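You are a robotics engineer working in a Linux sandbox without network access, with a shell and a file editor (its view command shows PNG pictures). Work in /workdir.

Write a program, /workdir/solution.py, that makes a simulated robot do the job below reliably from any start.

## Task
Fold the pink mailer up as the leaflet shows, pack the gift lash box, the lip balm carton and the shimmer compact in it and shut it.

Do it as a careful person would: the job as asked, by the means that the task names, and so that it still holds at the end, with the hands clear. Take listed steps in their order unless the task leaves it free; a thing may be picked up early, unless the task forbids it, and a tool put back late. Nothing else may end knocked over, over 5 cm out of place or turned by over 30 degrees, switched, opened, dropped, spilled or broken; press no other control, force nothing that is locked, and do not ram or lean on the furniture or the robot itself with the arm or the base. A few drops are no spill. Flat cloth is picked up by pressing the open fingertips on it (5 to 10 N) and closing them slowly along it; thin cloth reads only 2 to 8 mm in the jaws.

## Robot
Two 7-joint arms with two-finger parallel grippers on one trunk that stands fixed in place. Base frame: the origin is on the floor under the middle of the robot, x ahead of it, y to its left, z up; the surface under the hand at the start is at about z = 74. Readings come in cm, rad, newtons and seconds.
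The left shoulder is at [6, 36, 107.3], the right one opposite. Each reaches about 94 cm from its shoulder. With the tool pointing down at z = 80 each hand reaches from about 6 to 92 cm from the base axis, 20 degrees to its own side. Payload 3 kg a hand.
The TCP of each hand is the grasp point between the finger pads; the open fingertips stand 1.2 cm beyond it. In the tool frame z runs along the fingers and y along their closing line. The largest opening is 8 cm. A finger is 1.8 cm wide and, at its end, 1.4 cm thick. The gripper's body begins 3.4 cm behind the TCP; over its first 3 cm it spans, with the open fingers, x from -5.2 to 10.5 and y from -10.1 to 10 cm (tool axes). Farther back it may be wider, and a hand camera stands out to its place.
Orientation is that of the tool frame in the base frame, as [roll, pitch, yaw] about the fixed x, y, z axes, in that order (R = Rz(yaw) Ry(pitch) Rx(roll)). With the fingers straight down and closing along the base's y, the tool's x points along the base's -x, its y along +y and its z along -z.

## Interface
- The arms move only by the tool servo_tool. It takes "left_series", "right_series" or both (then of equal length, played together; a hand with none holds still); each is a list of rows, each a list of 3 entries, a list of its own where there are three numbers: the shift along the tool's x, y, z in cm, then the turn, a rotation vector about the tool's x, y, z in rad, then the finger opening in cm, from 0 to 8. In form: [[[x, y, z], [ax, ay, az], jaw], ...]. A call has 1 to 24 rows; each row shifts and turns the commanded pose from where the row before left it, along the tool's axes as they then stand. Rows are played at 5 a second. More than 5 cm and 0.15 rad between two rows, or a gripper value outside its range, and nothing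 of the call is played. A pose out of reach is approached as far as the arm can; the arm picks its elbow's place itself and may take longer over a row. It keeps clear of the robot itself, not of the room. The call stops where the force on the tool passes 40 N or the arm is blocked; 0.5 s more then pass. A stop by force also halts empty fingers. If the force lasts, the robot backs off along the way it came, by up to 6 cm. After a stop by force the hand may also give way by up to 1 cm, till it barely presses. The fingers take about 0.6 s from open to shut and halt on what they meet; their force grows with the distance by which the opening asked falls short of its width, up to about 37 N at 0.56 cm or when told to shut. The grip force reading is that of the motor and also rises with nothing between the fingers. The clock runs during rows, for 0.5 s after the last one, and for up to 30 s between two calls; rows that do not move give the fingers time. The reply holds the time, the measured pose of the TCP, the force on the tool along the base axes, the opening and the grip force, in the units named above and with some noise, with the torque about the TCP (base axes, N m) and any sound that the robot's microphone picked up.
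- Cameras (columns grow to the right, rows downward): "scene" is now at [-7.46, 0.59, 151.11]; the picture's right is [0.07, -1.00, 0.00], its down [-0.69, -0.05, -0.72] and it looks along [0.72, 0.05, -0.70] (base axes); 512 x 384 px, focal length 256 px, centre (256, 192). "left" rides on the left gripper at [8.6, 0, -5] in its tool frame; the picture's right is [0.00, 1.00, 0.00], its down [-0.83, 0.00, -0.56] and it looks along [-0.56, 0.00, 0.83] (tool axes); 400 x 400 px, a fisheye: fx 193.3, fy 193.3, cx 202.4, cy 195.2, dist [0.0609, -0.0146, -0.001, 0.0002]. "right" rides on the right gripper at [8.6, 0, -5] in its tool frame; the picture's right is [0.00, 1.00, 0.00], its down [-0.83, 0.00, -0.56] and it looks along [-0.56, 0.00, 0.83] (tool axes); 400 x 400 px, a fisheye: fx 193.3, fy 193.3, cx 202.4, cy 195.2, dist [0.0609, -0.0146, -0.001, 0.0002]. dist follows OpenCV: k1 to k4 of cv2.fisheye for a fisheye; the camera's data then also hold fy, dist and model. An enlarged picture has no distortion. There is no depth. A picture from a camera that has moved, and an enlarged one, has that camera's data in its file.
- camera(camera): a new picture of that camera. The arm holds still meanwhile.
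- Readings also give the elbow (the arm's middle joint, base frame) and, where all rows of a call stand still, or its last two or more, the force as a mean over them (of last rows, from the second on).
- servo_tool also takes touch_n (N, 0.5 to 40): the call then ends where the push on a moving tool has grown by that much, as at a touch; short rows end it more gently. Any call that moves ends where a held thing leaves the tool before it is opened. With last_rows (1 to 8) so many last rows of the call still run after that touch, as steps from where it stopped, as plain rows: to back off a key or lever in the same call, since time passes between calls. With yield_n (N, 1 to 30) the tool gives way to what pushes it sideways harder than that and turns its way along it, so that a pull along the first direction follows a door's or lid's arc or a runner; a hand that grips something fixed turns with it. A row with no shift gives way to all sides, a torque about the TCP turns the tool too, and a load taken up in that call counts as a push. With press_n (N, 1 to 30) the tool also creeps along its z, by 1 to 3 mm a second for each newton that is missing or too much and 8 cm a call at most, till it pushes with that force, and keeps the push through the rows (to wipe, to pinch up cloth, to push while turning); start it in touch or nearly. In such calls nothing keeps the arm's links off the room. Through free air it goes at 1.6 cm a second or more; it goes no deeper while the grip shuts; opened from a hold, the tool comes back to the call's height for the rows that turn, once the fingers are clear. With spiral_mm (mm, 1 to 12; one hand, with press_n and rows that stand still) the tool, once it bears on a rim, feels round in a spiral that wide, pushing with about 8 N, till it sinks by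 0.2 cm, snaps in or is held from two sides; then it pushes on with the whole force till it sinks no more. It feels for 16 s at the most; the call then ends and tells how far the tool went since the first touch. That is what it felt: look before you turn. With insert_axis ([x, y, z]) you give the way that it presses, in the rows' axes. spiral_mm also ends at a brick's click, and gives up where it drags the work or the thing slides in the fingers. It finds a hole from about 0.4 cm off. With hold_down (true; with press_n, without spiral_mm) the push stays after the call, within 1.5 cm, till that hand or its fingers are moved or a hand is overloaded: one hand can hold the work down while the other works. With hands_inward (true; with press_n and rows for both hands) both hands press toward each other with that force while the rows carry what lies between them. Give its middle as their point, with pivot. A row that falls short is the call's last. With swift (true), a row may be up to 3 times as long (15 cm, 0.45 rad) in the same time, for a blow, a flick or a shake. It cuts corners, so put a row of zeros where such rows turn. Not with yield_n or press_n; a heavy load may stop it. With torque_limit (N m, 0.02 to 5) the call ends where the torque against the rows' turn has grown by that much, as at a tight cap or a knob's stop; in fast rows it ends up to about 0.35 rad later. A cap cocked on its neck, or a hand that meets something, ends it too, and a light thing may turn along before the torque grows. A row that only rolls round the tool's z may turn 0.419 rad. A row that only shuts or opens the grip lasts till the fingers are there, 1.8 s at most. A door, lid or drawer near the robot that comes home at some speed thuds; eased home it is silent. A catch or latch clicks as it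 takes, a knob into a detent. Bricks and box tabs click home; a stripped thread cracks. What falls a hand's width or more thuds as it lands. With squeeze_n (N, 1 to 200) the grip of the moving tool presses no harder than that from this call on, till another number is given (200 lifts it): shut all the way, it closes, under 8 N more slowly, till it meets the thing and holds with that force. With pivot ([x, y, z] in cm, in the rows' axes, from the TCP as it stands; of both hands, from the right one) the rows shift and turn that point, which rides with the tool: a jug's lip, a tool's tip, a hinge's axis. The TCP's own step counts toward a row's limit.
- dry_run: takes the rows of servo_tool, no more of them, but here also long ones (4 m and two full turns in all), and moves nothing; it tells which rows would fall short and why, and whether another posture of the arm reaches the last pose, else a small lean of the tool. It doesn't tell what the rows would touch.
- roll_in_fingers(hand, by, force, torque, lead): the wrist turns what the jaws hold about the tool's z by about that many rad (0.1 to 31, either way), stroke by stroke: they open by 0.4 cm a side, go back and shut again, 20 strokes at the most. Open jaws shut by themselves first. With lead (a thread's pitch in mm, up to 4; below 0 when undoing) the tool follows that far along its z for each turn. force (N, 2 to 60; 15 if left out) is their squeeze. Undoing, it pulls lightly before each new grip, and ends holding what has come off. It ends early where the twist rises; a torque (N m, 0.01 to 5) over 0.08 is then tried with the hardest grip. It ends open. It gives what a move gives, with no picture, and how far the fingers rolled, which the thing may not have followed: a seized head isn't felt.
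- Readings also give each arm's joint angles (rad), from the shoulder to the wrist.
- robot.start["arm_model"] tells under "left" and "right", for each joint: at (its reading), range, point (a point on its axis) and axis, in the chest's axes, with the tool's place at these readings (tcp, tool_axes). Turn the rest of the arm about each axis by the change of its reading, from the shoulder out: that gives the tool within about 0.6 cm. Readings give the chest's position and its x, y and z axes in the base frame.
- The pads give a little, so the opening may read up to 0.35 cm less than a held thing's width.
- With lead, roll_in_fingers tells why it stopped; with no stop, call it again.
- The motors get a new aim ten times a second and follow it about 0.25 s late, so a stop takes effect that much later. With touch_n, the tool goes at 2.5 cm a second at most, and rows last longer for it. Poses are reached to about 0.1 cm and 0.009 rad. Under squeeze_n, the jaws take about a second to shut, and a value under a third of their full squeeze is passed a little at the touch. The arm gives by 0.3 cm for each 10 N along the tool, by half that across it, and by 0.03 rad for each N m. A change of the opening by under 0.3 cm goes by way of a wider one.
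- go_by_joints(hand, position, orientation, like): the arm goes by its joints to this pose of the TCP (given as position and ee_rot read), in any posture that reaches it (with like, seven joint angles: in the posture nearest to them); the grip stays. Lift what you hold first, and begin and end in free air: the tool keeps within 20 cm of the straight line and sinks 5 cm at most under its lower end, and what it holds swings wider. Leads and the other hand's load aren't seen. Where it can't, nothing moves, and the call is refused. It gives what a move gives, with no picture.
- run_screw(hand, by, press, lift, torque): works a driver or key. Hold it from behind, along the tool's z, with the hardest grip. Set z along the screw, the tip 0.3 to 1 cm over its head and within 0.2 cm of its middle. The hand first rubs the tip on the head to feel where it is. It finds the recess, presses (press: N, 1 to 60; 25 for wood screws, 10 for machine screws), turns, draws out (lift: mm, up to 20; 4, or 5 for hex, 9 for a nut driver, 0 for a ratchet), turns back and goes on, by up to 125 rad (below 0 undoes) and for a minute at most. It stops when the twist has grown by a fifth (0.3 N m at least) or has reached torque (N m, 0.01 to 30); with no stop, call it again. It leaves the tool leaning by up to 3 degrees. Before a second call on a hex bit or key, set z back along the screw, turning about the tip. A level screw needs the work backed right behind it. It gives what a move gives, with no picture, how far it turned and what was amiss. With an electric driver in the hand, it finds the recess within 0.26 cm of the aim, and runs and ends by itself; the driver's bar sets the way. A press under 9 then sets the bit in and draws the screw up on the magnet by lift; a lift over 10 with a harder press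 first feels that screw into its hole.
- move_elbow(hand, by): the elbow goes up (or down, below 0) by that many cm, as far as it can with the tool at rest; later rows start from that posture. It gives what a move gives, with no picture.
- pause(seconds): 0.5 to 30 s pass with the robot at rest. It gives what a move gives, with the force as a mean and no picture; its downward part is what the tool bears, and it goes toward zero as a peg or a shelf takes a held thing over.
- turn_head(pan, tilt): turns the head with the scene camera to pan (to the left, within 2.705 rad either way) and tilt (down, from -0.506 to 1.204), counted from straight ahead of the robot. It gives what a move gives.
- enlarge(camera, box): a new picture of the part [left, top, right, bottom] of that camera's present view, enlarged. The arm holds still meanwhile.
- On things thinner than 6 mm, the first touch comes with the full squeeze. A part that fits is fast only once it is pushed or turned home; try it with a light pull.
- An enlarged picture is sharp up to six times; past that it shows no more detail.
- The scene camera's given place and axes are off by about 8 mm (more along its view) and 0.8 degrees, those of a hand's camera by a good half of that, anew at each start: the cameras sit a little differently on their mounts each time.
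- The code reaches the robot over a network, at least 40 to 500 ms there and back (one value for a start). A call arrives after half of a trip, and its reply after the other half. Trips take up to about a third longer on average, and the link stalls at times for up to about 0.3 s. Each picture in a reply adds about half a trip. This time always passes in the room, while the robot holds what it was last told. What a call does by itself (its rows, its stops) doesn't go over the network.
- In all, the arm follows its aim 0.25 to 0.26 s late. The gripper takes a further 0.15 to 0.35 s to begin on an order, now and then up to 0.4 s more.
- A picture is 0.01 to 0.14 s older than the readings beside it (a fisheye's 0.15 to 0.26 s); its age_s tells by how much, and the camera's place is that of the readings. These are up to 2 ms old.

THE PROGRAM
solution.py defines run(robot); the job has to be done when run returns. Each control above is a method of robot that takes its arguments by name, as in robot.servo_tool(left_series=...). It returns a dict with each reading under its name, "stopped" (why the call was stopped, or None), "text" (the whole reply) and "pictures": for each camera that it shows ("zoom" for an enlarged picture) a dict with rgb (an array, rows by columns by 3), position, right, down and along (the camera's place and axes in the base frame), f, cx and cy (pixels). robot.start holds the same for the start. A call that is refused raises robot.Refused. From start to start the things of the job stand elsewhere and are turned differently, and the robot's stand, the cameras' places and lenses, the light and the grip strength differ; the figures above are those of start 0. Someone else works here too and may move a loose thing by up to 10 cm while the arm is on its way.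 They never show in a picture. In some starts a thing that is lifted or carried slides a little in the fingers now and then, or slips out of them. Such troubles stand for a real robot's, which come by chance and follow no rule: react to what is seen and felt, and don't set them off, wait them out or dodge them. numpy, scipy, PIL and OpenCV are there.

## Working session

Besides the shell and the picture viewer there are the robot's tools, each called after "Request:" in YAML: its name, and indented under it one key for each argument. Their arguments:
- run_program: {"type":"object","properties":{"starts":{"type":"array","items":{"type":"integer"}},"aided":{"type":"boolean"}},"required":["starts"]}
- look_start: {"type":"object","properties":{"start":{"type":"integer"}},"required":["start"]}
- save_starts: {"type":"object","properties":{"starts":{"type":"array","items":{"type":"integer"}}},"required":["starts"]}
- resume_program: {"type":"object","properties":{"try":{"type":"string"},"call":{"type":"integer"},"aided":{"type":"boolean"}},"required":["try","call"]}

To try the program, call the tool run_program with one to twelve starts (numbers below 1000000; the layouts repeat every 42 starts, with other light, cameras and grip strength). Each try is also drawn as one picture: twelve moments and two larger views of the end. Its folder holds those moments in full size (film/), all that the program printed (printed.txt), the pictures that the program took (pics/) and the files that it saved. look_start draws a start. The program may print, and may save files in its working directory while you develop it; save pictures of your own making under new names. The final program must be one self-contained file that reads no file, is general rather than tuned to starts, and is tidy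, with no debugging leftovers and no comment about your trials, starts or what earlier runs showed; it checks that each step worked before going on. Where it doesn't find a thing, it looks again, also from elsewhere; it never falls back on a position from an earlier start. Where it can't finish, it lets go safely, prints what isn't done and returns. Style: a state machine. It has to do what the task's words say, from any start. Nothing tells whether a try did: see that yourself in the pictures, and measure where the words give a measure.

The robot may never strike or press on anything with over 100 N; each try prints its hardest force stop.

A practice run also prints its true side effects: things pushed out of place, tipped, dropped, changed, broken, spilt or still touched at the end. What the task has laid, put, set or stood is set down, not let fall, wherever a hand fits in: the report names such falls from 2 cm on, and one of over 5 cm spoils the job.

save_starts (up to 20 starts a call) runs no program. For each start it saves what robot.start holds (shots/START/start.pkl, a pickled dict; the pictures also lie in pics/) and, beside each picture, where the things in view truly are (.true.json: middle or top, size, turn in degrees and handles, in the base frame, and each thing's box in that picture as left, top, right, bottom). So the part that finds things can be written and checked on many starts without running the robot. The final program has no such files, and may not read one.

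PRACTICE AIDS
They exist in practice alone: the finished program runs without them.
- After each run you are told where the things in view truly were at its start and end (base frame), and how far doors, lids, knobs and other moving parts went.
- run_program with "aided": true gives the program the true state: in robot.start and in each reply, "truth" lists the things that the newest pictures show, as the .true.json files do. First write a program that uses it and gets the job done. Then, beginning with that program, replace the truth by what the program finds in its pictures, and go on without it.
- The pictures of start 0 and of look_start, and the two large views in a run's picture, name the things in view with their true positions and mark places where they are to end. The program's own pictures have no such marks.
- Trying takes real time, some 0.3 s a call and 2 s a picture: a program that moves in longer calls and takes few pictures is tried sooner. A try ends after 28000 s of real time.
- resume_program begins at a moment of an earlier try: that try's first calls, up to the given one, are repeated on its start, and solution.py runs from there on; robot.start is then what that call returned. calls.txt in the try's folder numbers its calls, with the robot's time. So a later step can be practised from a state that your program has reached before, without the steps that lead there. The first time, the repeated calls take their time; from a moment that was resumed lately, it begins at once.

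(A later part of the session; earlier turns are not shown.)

```bash
cd /workdir; wc -l src/*.py; cat build.sh; cat lg.sh
```

```text
  201 src/a_base.py
  277 src/b_vision.py
   99 src/c_table.py
  181 src/d_arms.py
  197 src/e_poses.py
  108 src/f_plan.py
  589 src/g_job.py
   63 src/h_run.py
 1715 total
#!/bin/bash
# ./build.sh            -> final program ; ./build.sh debug OVERRIDE MAXFAIL STOP [state.pkl]
cd /workdir; cat src/*.py > solution.py
if [ "$1" = debug ]; then python3 - "${2:-1}" "${3:-1}" "${4:-none}" "$5" >> solution.py <<'E'
import sys,base64
o,m,s,r=sys.argv[1:]
print(open('dev/debug.py').read().replace('@OVERRIDE@',o).replace('@MAXFAIL@',m).replace('@STOP@',repr(s)).replace('@RESUME@',repr(base64.b64encode(open(r,'rb').read())) if r else 'None'))
E
fi
python3 -m py_compile solution.py && wc -l solution.py
#!/bin/bash
# ./lg.sh RUN [width] : brief logs of all starts of a run
cd /workdir; for d in runs/$1_*; do echo "--- $d"; grep -v '^ *$' $d/printed.txt | grep -v '^\. ' | cut -c1-${2:-170}; done
```

```bash
cd /workdir; cat -n src/g_job.py | sed -n 1,330p
```

```text
     1	
     2	# ---------------------------------------------------------------- the job
     3	
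     4	def angles(name, low, high, step=5):
     5	    return [{name: float(angle)} for angle in range(low, high + 1, step)]
     6	
     7	
     8	def side_parts(side):
     9	    return [f'{HAND[side]} {part}' for part in ('outer', 'ridge', 'inner')]
    10	
    11	
    12	def side_shapes(side):
    13	    """How a side may stand: latched, flat or anywhere on its way."""
    14	    shapes = [(90, 88, 92), (0, 0, 0)] + [(outer, top / 2, top / 2)
    15	                                         for outer in range(15, 76, 10) for top in range(10, 131, 20)]
    16	    return [dict(zip(side_parts(side), shape)) for shape in shapes]
    17	
    18	
    19	def ear_shapes(side):
    20	    return [angles(f'{HAND[side]} front ear', -10, 110), angles(f'{HAND[side]} back ear', -50, 110)]
    21	
    22	
    23	def lid_shapes():
    24	    """How the lid may stand: with its tuck flap behind the front wall, or not."""
    25	    return ([{'lid': lid, 'tuck': 90} for lid in range(92, 63, -4)]
    26	            + [{'lid': lid, 'tuck': tuck} for lid in range(0, 89, 4) for tuck in (15, 40, 65)])
    27	
    28	
    29	def front_hand(frame):
    30	    """The hand that lifts the front wall: the one on whose side that wall lies."""
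    31	    return -1 if -240 < wrap(frame.yaw + 90) - 90 < (-100 if frame.x > 48 else -115) else 1
    32	
    33	
    34	def require(condition, complaint):
    35	    if not condition:
    36	        raise Trouble(complaint)
    37	
    38	
    39	class Work:
    40	    """What all steps share: the mailer as last seen, the hand that holds its front wall, and looking."""
    41	
    42	    def __init__(self, robot):
    43	        self.arms = Arms(robot)
    44	        self.eyes = Eyes(self.arms)
    45	        self.mailer = self.table = self.holder = self.grasp = None
    46	        self.latched, self.unpacked, self.unsure = set(), list(GIFTS), []
    47	
    48	    @property
    49	    def frame(self):
    50	        return self.mailer.frame
    51	
    52	    def fold(self, name):
    53	        return self.mailer.folds[name]
    54	
    55	    def expect(self, folds):
    56	        self.mailer = self.mailer.but(folds)
    57	
    58	    def look(self, *doubts, cameras=()):
    59	        fixed = {'front'} if self.holder else set()
    60	        fixed |= {f'{HAND[side]} {part}' for side in self.latched
    61	                  for part in ('outer', 'ridge', 'inner', 'front ear', 'back ear')}
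    62	        bent = {name for name in PANELS if self.fold(name)} | {name for choices in doubts for name in choices[0]}
    63	        views = self.eyes.round_mailer(self.mailer)
    64	        seen = follow_mailer(self.mailer, views, doubts, sorted(bent - fixed), cameras)
    65	        require(agreement(seen, views) > 0.33, 'the mailer is not seen where it should be')
    66	        self.mailer = seen
    67	
    68	    def withdraw(self, side, swing=0):
    69	        """Takes a hand that is clear of the mailer to its lookout."""
    70	        pose = lookout(self.frame, side)
    71	        self.arms.go(side, pose, pose, step=4.5)
    72	        self.arms.set_elbow(side, swing)
    73	
    74	    def step_aside(self, side, swing=0):
    75	        self.arms.go(side, aside(side), step=4.5)
    76	        self.arms.set_elbow(side, swing)
    77	
    78	    def take_front(self, side, x, angle=HELD):
    79	        """Has this hand pinch the front wall and stand it at this angle; the other hand lets go of it."""
    80	        if self.holder == side and abs(self.frame.to_local(self.grasp.position)[0] - x) > 1.5:
    81	            self.let_go()
    82	        if self.holder != side:
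    83	            start, jaw = (HELD, 4) if self.holder or self.latched else (68, 6)
    84	            pose = round_front(self.frame, side, x, start, jaw)
    85	            self.arms.go(side, pose.shifted(self.frame.along(6 * side, -1, 9)), pose.backed(4.5))
    86	            self.arms.go(side, pose, step=1)
    87	            self.arms.grip(side, 0, squeeze_n=200)
    88	            require(0.1 < self.arms.width(side) < 0.7, 'the front wall is not in the fingers')
    89	            if self.holder:
    90	                self.let_go(HELD)
    91	            self.holder, self.grasp = side, pose.opened(0)
    92	            self.expect({'front': start})
    93	        self.stand_front(angle)
    94	
    95	    def stand_front(self, angle):
    96	        crease, axis = self.frame.point(0, -6.4, CARD / 2), self.frame.along(1, 0, 0)
    97	        change = self.fold('front') - angle
    98	        path = [self.grasp.turned(crease, axis, part) for part in np.linspace(0, change, int(abs(change) / 5) + 2)]
    99	        if change or self.arms.aims[self.holder].position[2] < self.grasp.position[2] - 0.1:
   100	            self.arms.go(self.holder, *path)
   101	        self.grasp = path[-1]
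   102	        self.expect({'front': angle})
   103	
   104	    def let_go(self, angle=None):
   105	        """The holding hand eases the front wall to where it rests, opens and goes to its lookout."""
   106	        if self.holder:
   107	            self.stand_front(angle or (HELD if self.latched or self.holder < 0 else 54))
   108	            side, self.holder = self.holder, None
   109	            self.arms.grip(side, 3 if self.fold('front') == HELD else 6)
   110	            clear = self.arms.aims[side].backed(5)
   111	            self.arms.go(side, clear, clear.shifted(self.frame.along(5 * side, -4, 3)))
   112	            self.withdraw(side)
   113	
   114	    def press_front(self, push):
   115	        self.arms.go(self.holder, self.grasp.raised(-push / 24), step=0.3)
   116	        self.arms.bear(self.holder, push)
   117	
   118	    def carry(self, goal):
   119	        side, start = self.holder, self.frame
   120	        self.step_aside(-side)
   121	        route = plan_route(self.mailer, side, self.grasp, goal, self.table)
   122	        self.arms.go(side, self.grasp.raised(0.4), *[self.grasp.carried(start, frame).raised(0.4) for frame in route],
   123	                     self.grasp.carried(start, goal))
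   124	        self.grasp, self.mailer = self.grasp.carried(start, goal), self.mailer.but(frame=goal)
   125	        require(self.arms.width(side) > 0.1, 'the mailer slipped from the fingers')
   126	        self.withdraw(-side)
   127	
   128	    def present(self, side, x, work, wish):
   129	        """Brings the mailer to where the work has room, and leaves this hand holding the front wall upright."""
   130	        if self.unpacked:
   131	            self.table.find_gifts(self.eyes.over_gifts(), self.unpacked)
   132	        goal = choose_place(self.mailer.but({'front': HELD}), work, wish, self.table)
   133	        if goal is not self.frame:
   134	            if round_front(self.frame, side, x, HELD).stretch(side) < STRETCH:
   135	                self.take_front(side, x)
   136	            else:
   137	                self.take_front(-side, -6 * side)
   138	            self.carry(goal)
   139	            self.look()
   140	        self.take_front(side, x)
   141	
   142	    def free_hands(self):
   143	        """Lets go of everything and draws both hands back the way their fingers point."""
   144	        for side in sorted(HAND, key=lambda side: side == self.holder):
   145	            if self.arms.width(side) > 3 and self.arms.read(side, 'finger_force') > 10:
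   146	                self.arms.feel(side, self.arms.aims[side].raised(TABLE - self.arms.pose(side).tip()[2]), 0.3)
   147	            if self.arms.pose(side).tip()[2] < TABLE + 27:
   148	                clear = self.arms.aims[side].opened(min(8, max(3, self.arms.width(side) + 1)))
   149	                self.arms.go(side, clear, clear.backed(0.6), step=0.2)
   150	                clear = clear.backed(9 if clear.axes[2, 2] > -0.5 else 6)
   151	                self.arms.go(side, clear, clear.raised(max(0, TABLE + 16 - clear.tip()[2])))
   152	            self.step_aside(side)
   153	        self.holder = None
   154	
   155	
   156	class Job(Work):
   157	    """The steps. Each one does what is still missing of its part, checks the result and raises Trouble if it is bad."""
   158	
   159	    def __init__(self, robot):
   160	        super().__init__(robot)
   161	        self.head_poses = itertools.cycle(((0.1, 0.85), (0.25, 0.8), (-0.05, 0.9)))
   162	
   163	    def survey(self):
   164	        arms, eyes = self.arms, self.eyes
   165	        arms.move({side: [aside(side)] for side in HAND}, step=4.5)
   166	        for side in HAND:
   167	            arms.set_elbow(side)
   168	        eyes.mounts.update({camera: np.zeros(6) for camera in MOUNT_DOUBT})
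   169	        eyes.turn_head(*next(self.head_poses))
   170	        blank = search_mailer(eyes.over_table())
   171	        middle, views = blank.frame.point(0, 6, 0), []
   172	        for side, x, y, heading in ((-1, -10, 13, -25), (-1, -10, -13, -25), (-1, -2, 14, -110), (1, -14, -16, 50)):
   173	            station = Pose(vec(np.clip(middle[0] + x, 36, 64), middle[1] + y, 100), turn(UP, heading) @ FINGERS_DOWN, 8)
   174	            arms.move({side: [station] * 2, -side: [aside(-side)] * 2}, step=4.5)
   175	            views.append(eyes.view(HAND[side]))
   176	        arms.go(1, aside(1), step=4.5)
   177	        views.append(eyes.zoom(middle, 36))
   178	        blank = eyes.calibrate(blank, views[:-1], views[-1])
   179	        require(min(agreement(blank, [view]) for view in views) > 0.5, 'the flat mailer is not seen clearly')
   180	        self.table = Table(eyes.over_table(), self.eyes.over_gifts(), blank)
   181	        self.mailer = blank
   182	
   183	    def fold_front(self):
   184	        arms, self.unsure = self.arms, [angles('front', 0, 90)]
   185	        if self.fold('front') > 40:
   186	            return
   187	        side = front_hand(self.frame)
   188	        self.step_aside(side)
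   189	        self.step_aside(-side, 30)
   190	        for _ in range(3):
   191	            frame = self.frame
   192	            x = choose_x(frame, lambda x: front_wall_work(frame, side, x), 4.4 * side if abs(wrap(frame.yaw + 90)) < 55 else 0, self.table)
   193	            arms.go(-side, *[on_floor(frame, -side, -0.4 * x).backed(distance) for distance in (12, 4)])
   194	            arms.go(side, at_edge(frame, x + 8 * side, 1, 9, 12), at_edge(frame, x, 1, 8, 6))
   195	            self.look()
   196	            if self.frame.gap(frame) < 1.5:
   197	                break
   198	            self.withdraw(side)
   199	        arms.rest_on(-side, on_floor(self.frame, -side, -0.4 * x), 19)
   200	        self.lift_front(side, x)
   201	        self.withdraw(side)
   202	        arms.go(-side, arms.aims[-side].raised(1.2), step=0.4)
   203	        arms.go(-side, arms.aims[-side].backed(10))
   204	        self.withdraw(-side)
   205	        self.look(angles('front', 0, 70))
   206	        require(self.fold('front') > 40, 'the front wall did not come up')
   207	
   208	    def lift_front(self, side, x):
   209	        """One finger's side lifts the edge a little by friction, the other gets under it and swings the wall up."""
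   210	        arms, frame = self.arms, self.frame
   211	        if self.fold('front') < 6:
   212	            out, edge = 6.3 - 0.4, None
   213	            arms.go(side, at_edge(frame, x, 1, 7.3, 1.2, swing=5))
   214	            arms.go(side, at_edge(frame, x, 1, 7.2, 0.3, swing=5), at_edge(frame, x, 1, 6.8, 0.22, swing=5), step=0.12)
   215	            low = 0.13 - np.clip(arms.pose(side).tip(-0.87, -2.4)[2] - TABLE - 0.22, -0.1, 0.05)
   216	            arms.go(side, at_edge(frame, x, 1, 6.7, low, swing=5))
   217	            while edge is None:
   218	                arms.go(side, at_edge(frame, x, 1, out, low, swing=5), step=0.12)
   219	                push = arms.force(side) @ frame.along(0, -1, 0)
   220	                if push > 7:
   221	                    edge = -6.4 - frame.to_local(arms.pose(side).tip(-0.87, -2.4))[1]
   222	                else:
   223	                    out -= np.clip((9 - push) / 20, 0.1, 0.4)
   224	                    require(out > 4.9, 'the edge of the front wall is not felt')
   225	            arms.go(side, *[at_edge(frame, x, 1, out, low + 4.8 * sin(roll), roll, 5) for roll in range(1, 7)],
   226	                    *[at_edge(frame, x, 1, out, low + 0.5, 6, swing) for swing in (3.3, 1.7, 0)],
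   227	                    *[at_edge(frame, x, -1, out, low, 6, swing) for swing in (-1.7, -3.3, -5)])
   228	            give, lifts = 0.85 * (edge - out), [(low + 1.74 * sin(pry), pry) for pry in range(2, 17, 2)]
   229	        else:
   230	            edge, give, lifts = 6.3, 0.45, [(max(0.15, 6.3 * sin(self.fold('front')) - 0.8), 16)]
   231	            arms.go(side, at_edge(frame, x, -1, 7.5, lifts[0][0], 6, -5, 16))
   232	        lifts += [(up, 16) for up in np.arange(lifts[-1][0] + 0.17, 4.85, 0.26)]
   233	        arms.go(side, *[at_edge(frame, x, -1, edge - 6.3 + np.sqrt(6.3 ** 2 - (up + 0.4) ** 2) - 0.5 * sin(pry)
   234	                                - ramp(up, (1.5, 4), (give, 0.15)), up, 6, -5, pry) for up, pry in lifts], step=0.4)
   235	
   236	        def sweep(angle):
   237	            slant = ramp(angle, (60, 90), (1, 0))
   238	            return at_edge(frame, x, -1, edge - 6.16 + 4.85 * cos(angle) / sin(angle), 4.85, *(slant * vec(6, -5, 16)))
   239	
   240	        arms.go(side, *map(sweep, range(60, 101, 4)))
   241	        arms.wait(2)
   242	        arms.go(side, sweep(80), sweep(65), at_edge(frame, x, -1, 7, 4.85), step=1)
   243	        arms.go(side, at_edge(frame, x + 8 * side, -1, 9, 10))
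   244	
   245	    def square_up(self):
   246	        """Drags the blank by its front wall to where both hands can work on it."""
   247	        if self.fold('back') > 20:
   248	            return
   249	        frame = self.frame
   250	        side = 1 if round_front(frame, 1, 6, 68).stretch(1) < STRETCH + 1 or frame.yaw > -60 else -1
   251	        self.table.find_gifts(self.eyes.over_gifts(), self.unpacked)
   252	        goal = choose_place(self.mailer, back_wall_work(frame), (47, 24), self.table)
   253	        if goal is not frame:
   254	            x = choose_x(frame, lambda x: [(side, round_front(frame, side, x, 68))], 3 * side, self.table)
   255	            self.arms.set_elbow(side, 0 if side > 0 else 50)
   256	            self.take_front(side, x, 68 if side > 0 else HELD)
   257	            self.carry(goal)
   258	            self.let_go()
   259	            self.look(angles('front', 35, 70), cameras=('scene',))
   260	            require(self.frame.gap(goal) < 4, 'the mailer did not arrive at its place')
   261	
   262	    def fold_back(self):
   263	        arms, self.unsure = self.arms, [angles('front', 30, 90), angles('back', 0, 110)]
   264	        if self.fold('back') > 82:
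   265	            return
   266	        if self.fold('back') < 25:
   267	            self.square_up()
   268	            self.start_back()
   269	        else:
   270	            start = behind_wing(self.frame, max(30, self.fold('back') + 0.5 * self.fold('lid') - 15), 14.3)
   271	            arms.go(-1, start.shifted(self.frame.along(-9, 0, 0)), start)
   272	        frame = self.frame
   273	        arms.go(1, on_right_flap(frame).raised(10))
   274	        arms.rest_on(1, on_right_flap(frame), 18)
   275	        start = np.degrees(np.arctan2(*(frame.to_local(arms.aims[-1].tip()) - (0, 6.4, 0))[:0:-1]))
   276	        arms.go(-1, *[behind_wing(frame, angle, ramp(angle, (50, 120), (14.3, 13.4)))
   277	                      for angle in np.linspace(start + 10, 151, 23)])
   278	        arms.go(1, arms.aims[1].raised(1.2), step=0.4)
   279	        round_about = [Pose.by_tip(frame.point(21, 4, 12), leaning(frame, 10), 8),
   280	                       Pose.by_tip(frame.point(19, 10, 12), leaning(frame, 90), 8),
   281	                       on_back(frame, 118).shifted(frame.along(0, 2, 3))]
   282	        arms.go(1, arms.aims[1].raised(3), *round_about)
   283	        self.expect({'back': 138, 'lid': 10, 'left wing': 8})
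   284	        self.look(angles('back', 0, 150))
   285	        require(self.fold('back') > 132, 'the back wall did not come over')
   286	        frame = self.frame
   287	        arms.go(1, *[on_back(frame, angle) for angle in [*range(120, 137, 4), *np.linspace(138, 158, 19)]])
   288	        arms.wait(6)
   289	        arms.go(1, *[on_back(frame, angle) for angle in range(158, 117, -5)], *round_about[::-1])
   290	        arms.go(-1, *[behind_wing(frame, angle, 13.4) for angle in range(150, 74, -5)],
   291	                behind_wing(frame, 75, 13.4).shifted(frame.along(-10, 0, 4)))
   292	        for side in HAND:
   293	            self.withdraw(side)
   294	        self.expect({'back': 90, 'lid': 1, 'left back ear': -35, 'right back ear': -35})
   295	        self.look(angles('back', 45, 110), *[angles(f'{hand} back ear', -60, 10) for hand in HAND.values()])
   296	        require(self.fold('back') > 82, 'the back wall does not stay up')
   297	
   298	    def start_back(self):
   299	        """The right hand tips the blank up, the left one gets under the wing, and the back crease is broken."""
   300	        arms = self.arms
   301	        self.take_front(1, 3, 58)
   302	        frame, grasp = self.frame, self.grasp
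   303	
   304	        def tipped(angle):
   305	            return Pose(grasp.turned(frame.point(0, 30.8, 0), frame.along(1, 0, 0), -angle).position, grasp.axes, 0)
   306	
   307	        arms.go(-1, under_wing(frame, 19, 12, 45), under_wing(frame, 18, 1.2, 45))
   308	        arms.go(1, *map(tipped, np.linspace(0, 22, 6)))
   309	        arms.go(-1, under_wing(frame, 13.2, 1.2, 45), step=1.2)
   310	        parts = np.linspace(0, 1, 13)[1:]
   311	        arms.move({-1: [under_wing(frame, 13.2 - 1.7 * part, 1.2 + 4.6 * part, 45 + 41 * part) for part in parts],
   312	                   1: [tipped(22 * (1 - part)) for part in parts]})
   313	        require(arms.width(1) > 0.1, 'the mailer slipped from the fingers')
   314	        arms.grip(1, 6)
   315	        self.holder = None
   316	        arms.go(1, arms.aims[1].backed(10), amid_floor(frame).raised(11))
   317	        arms.rest_on(1, amid_floor(frame), 15)
   318	        arms.go(-1, *[behind_wing(frame, angle) for angle in [*range(32, 86, 4), 70, 55, 42, 30]])
   319	        arms.go(1, arms.aims[1].raised(1.2), step=0.4)
   320	        arms.go(1, arms.aims[1].raised(9))
   321	
   322	    def look_at_ears(self, side):
   323	        """The smaller of the folds of this side's ears."""
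   324	        self.look(*ear_shapes(side))
   325	        return min(self.fold(f'{HAND[side]} {end} ear') for end in ('front', 'back'))
   326	
   327	    def fold_ears(self, side):
   328	        arms, hand, self.unsure = self.arms, HAND[side], [angles('front', 40, 90), *ear_shapes(side)]
   329	        work = ear_work(self.frame, side) + (side_work(self.frame, side) if side > 0 else [])
   330	        self.present(-side, -6 * side, work, (52, 22))
```

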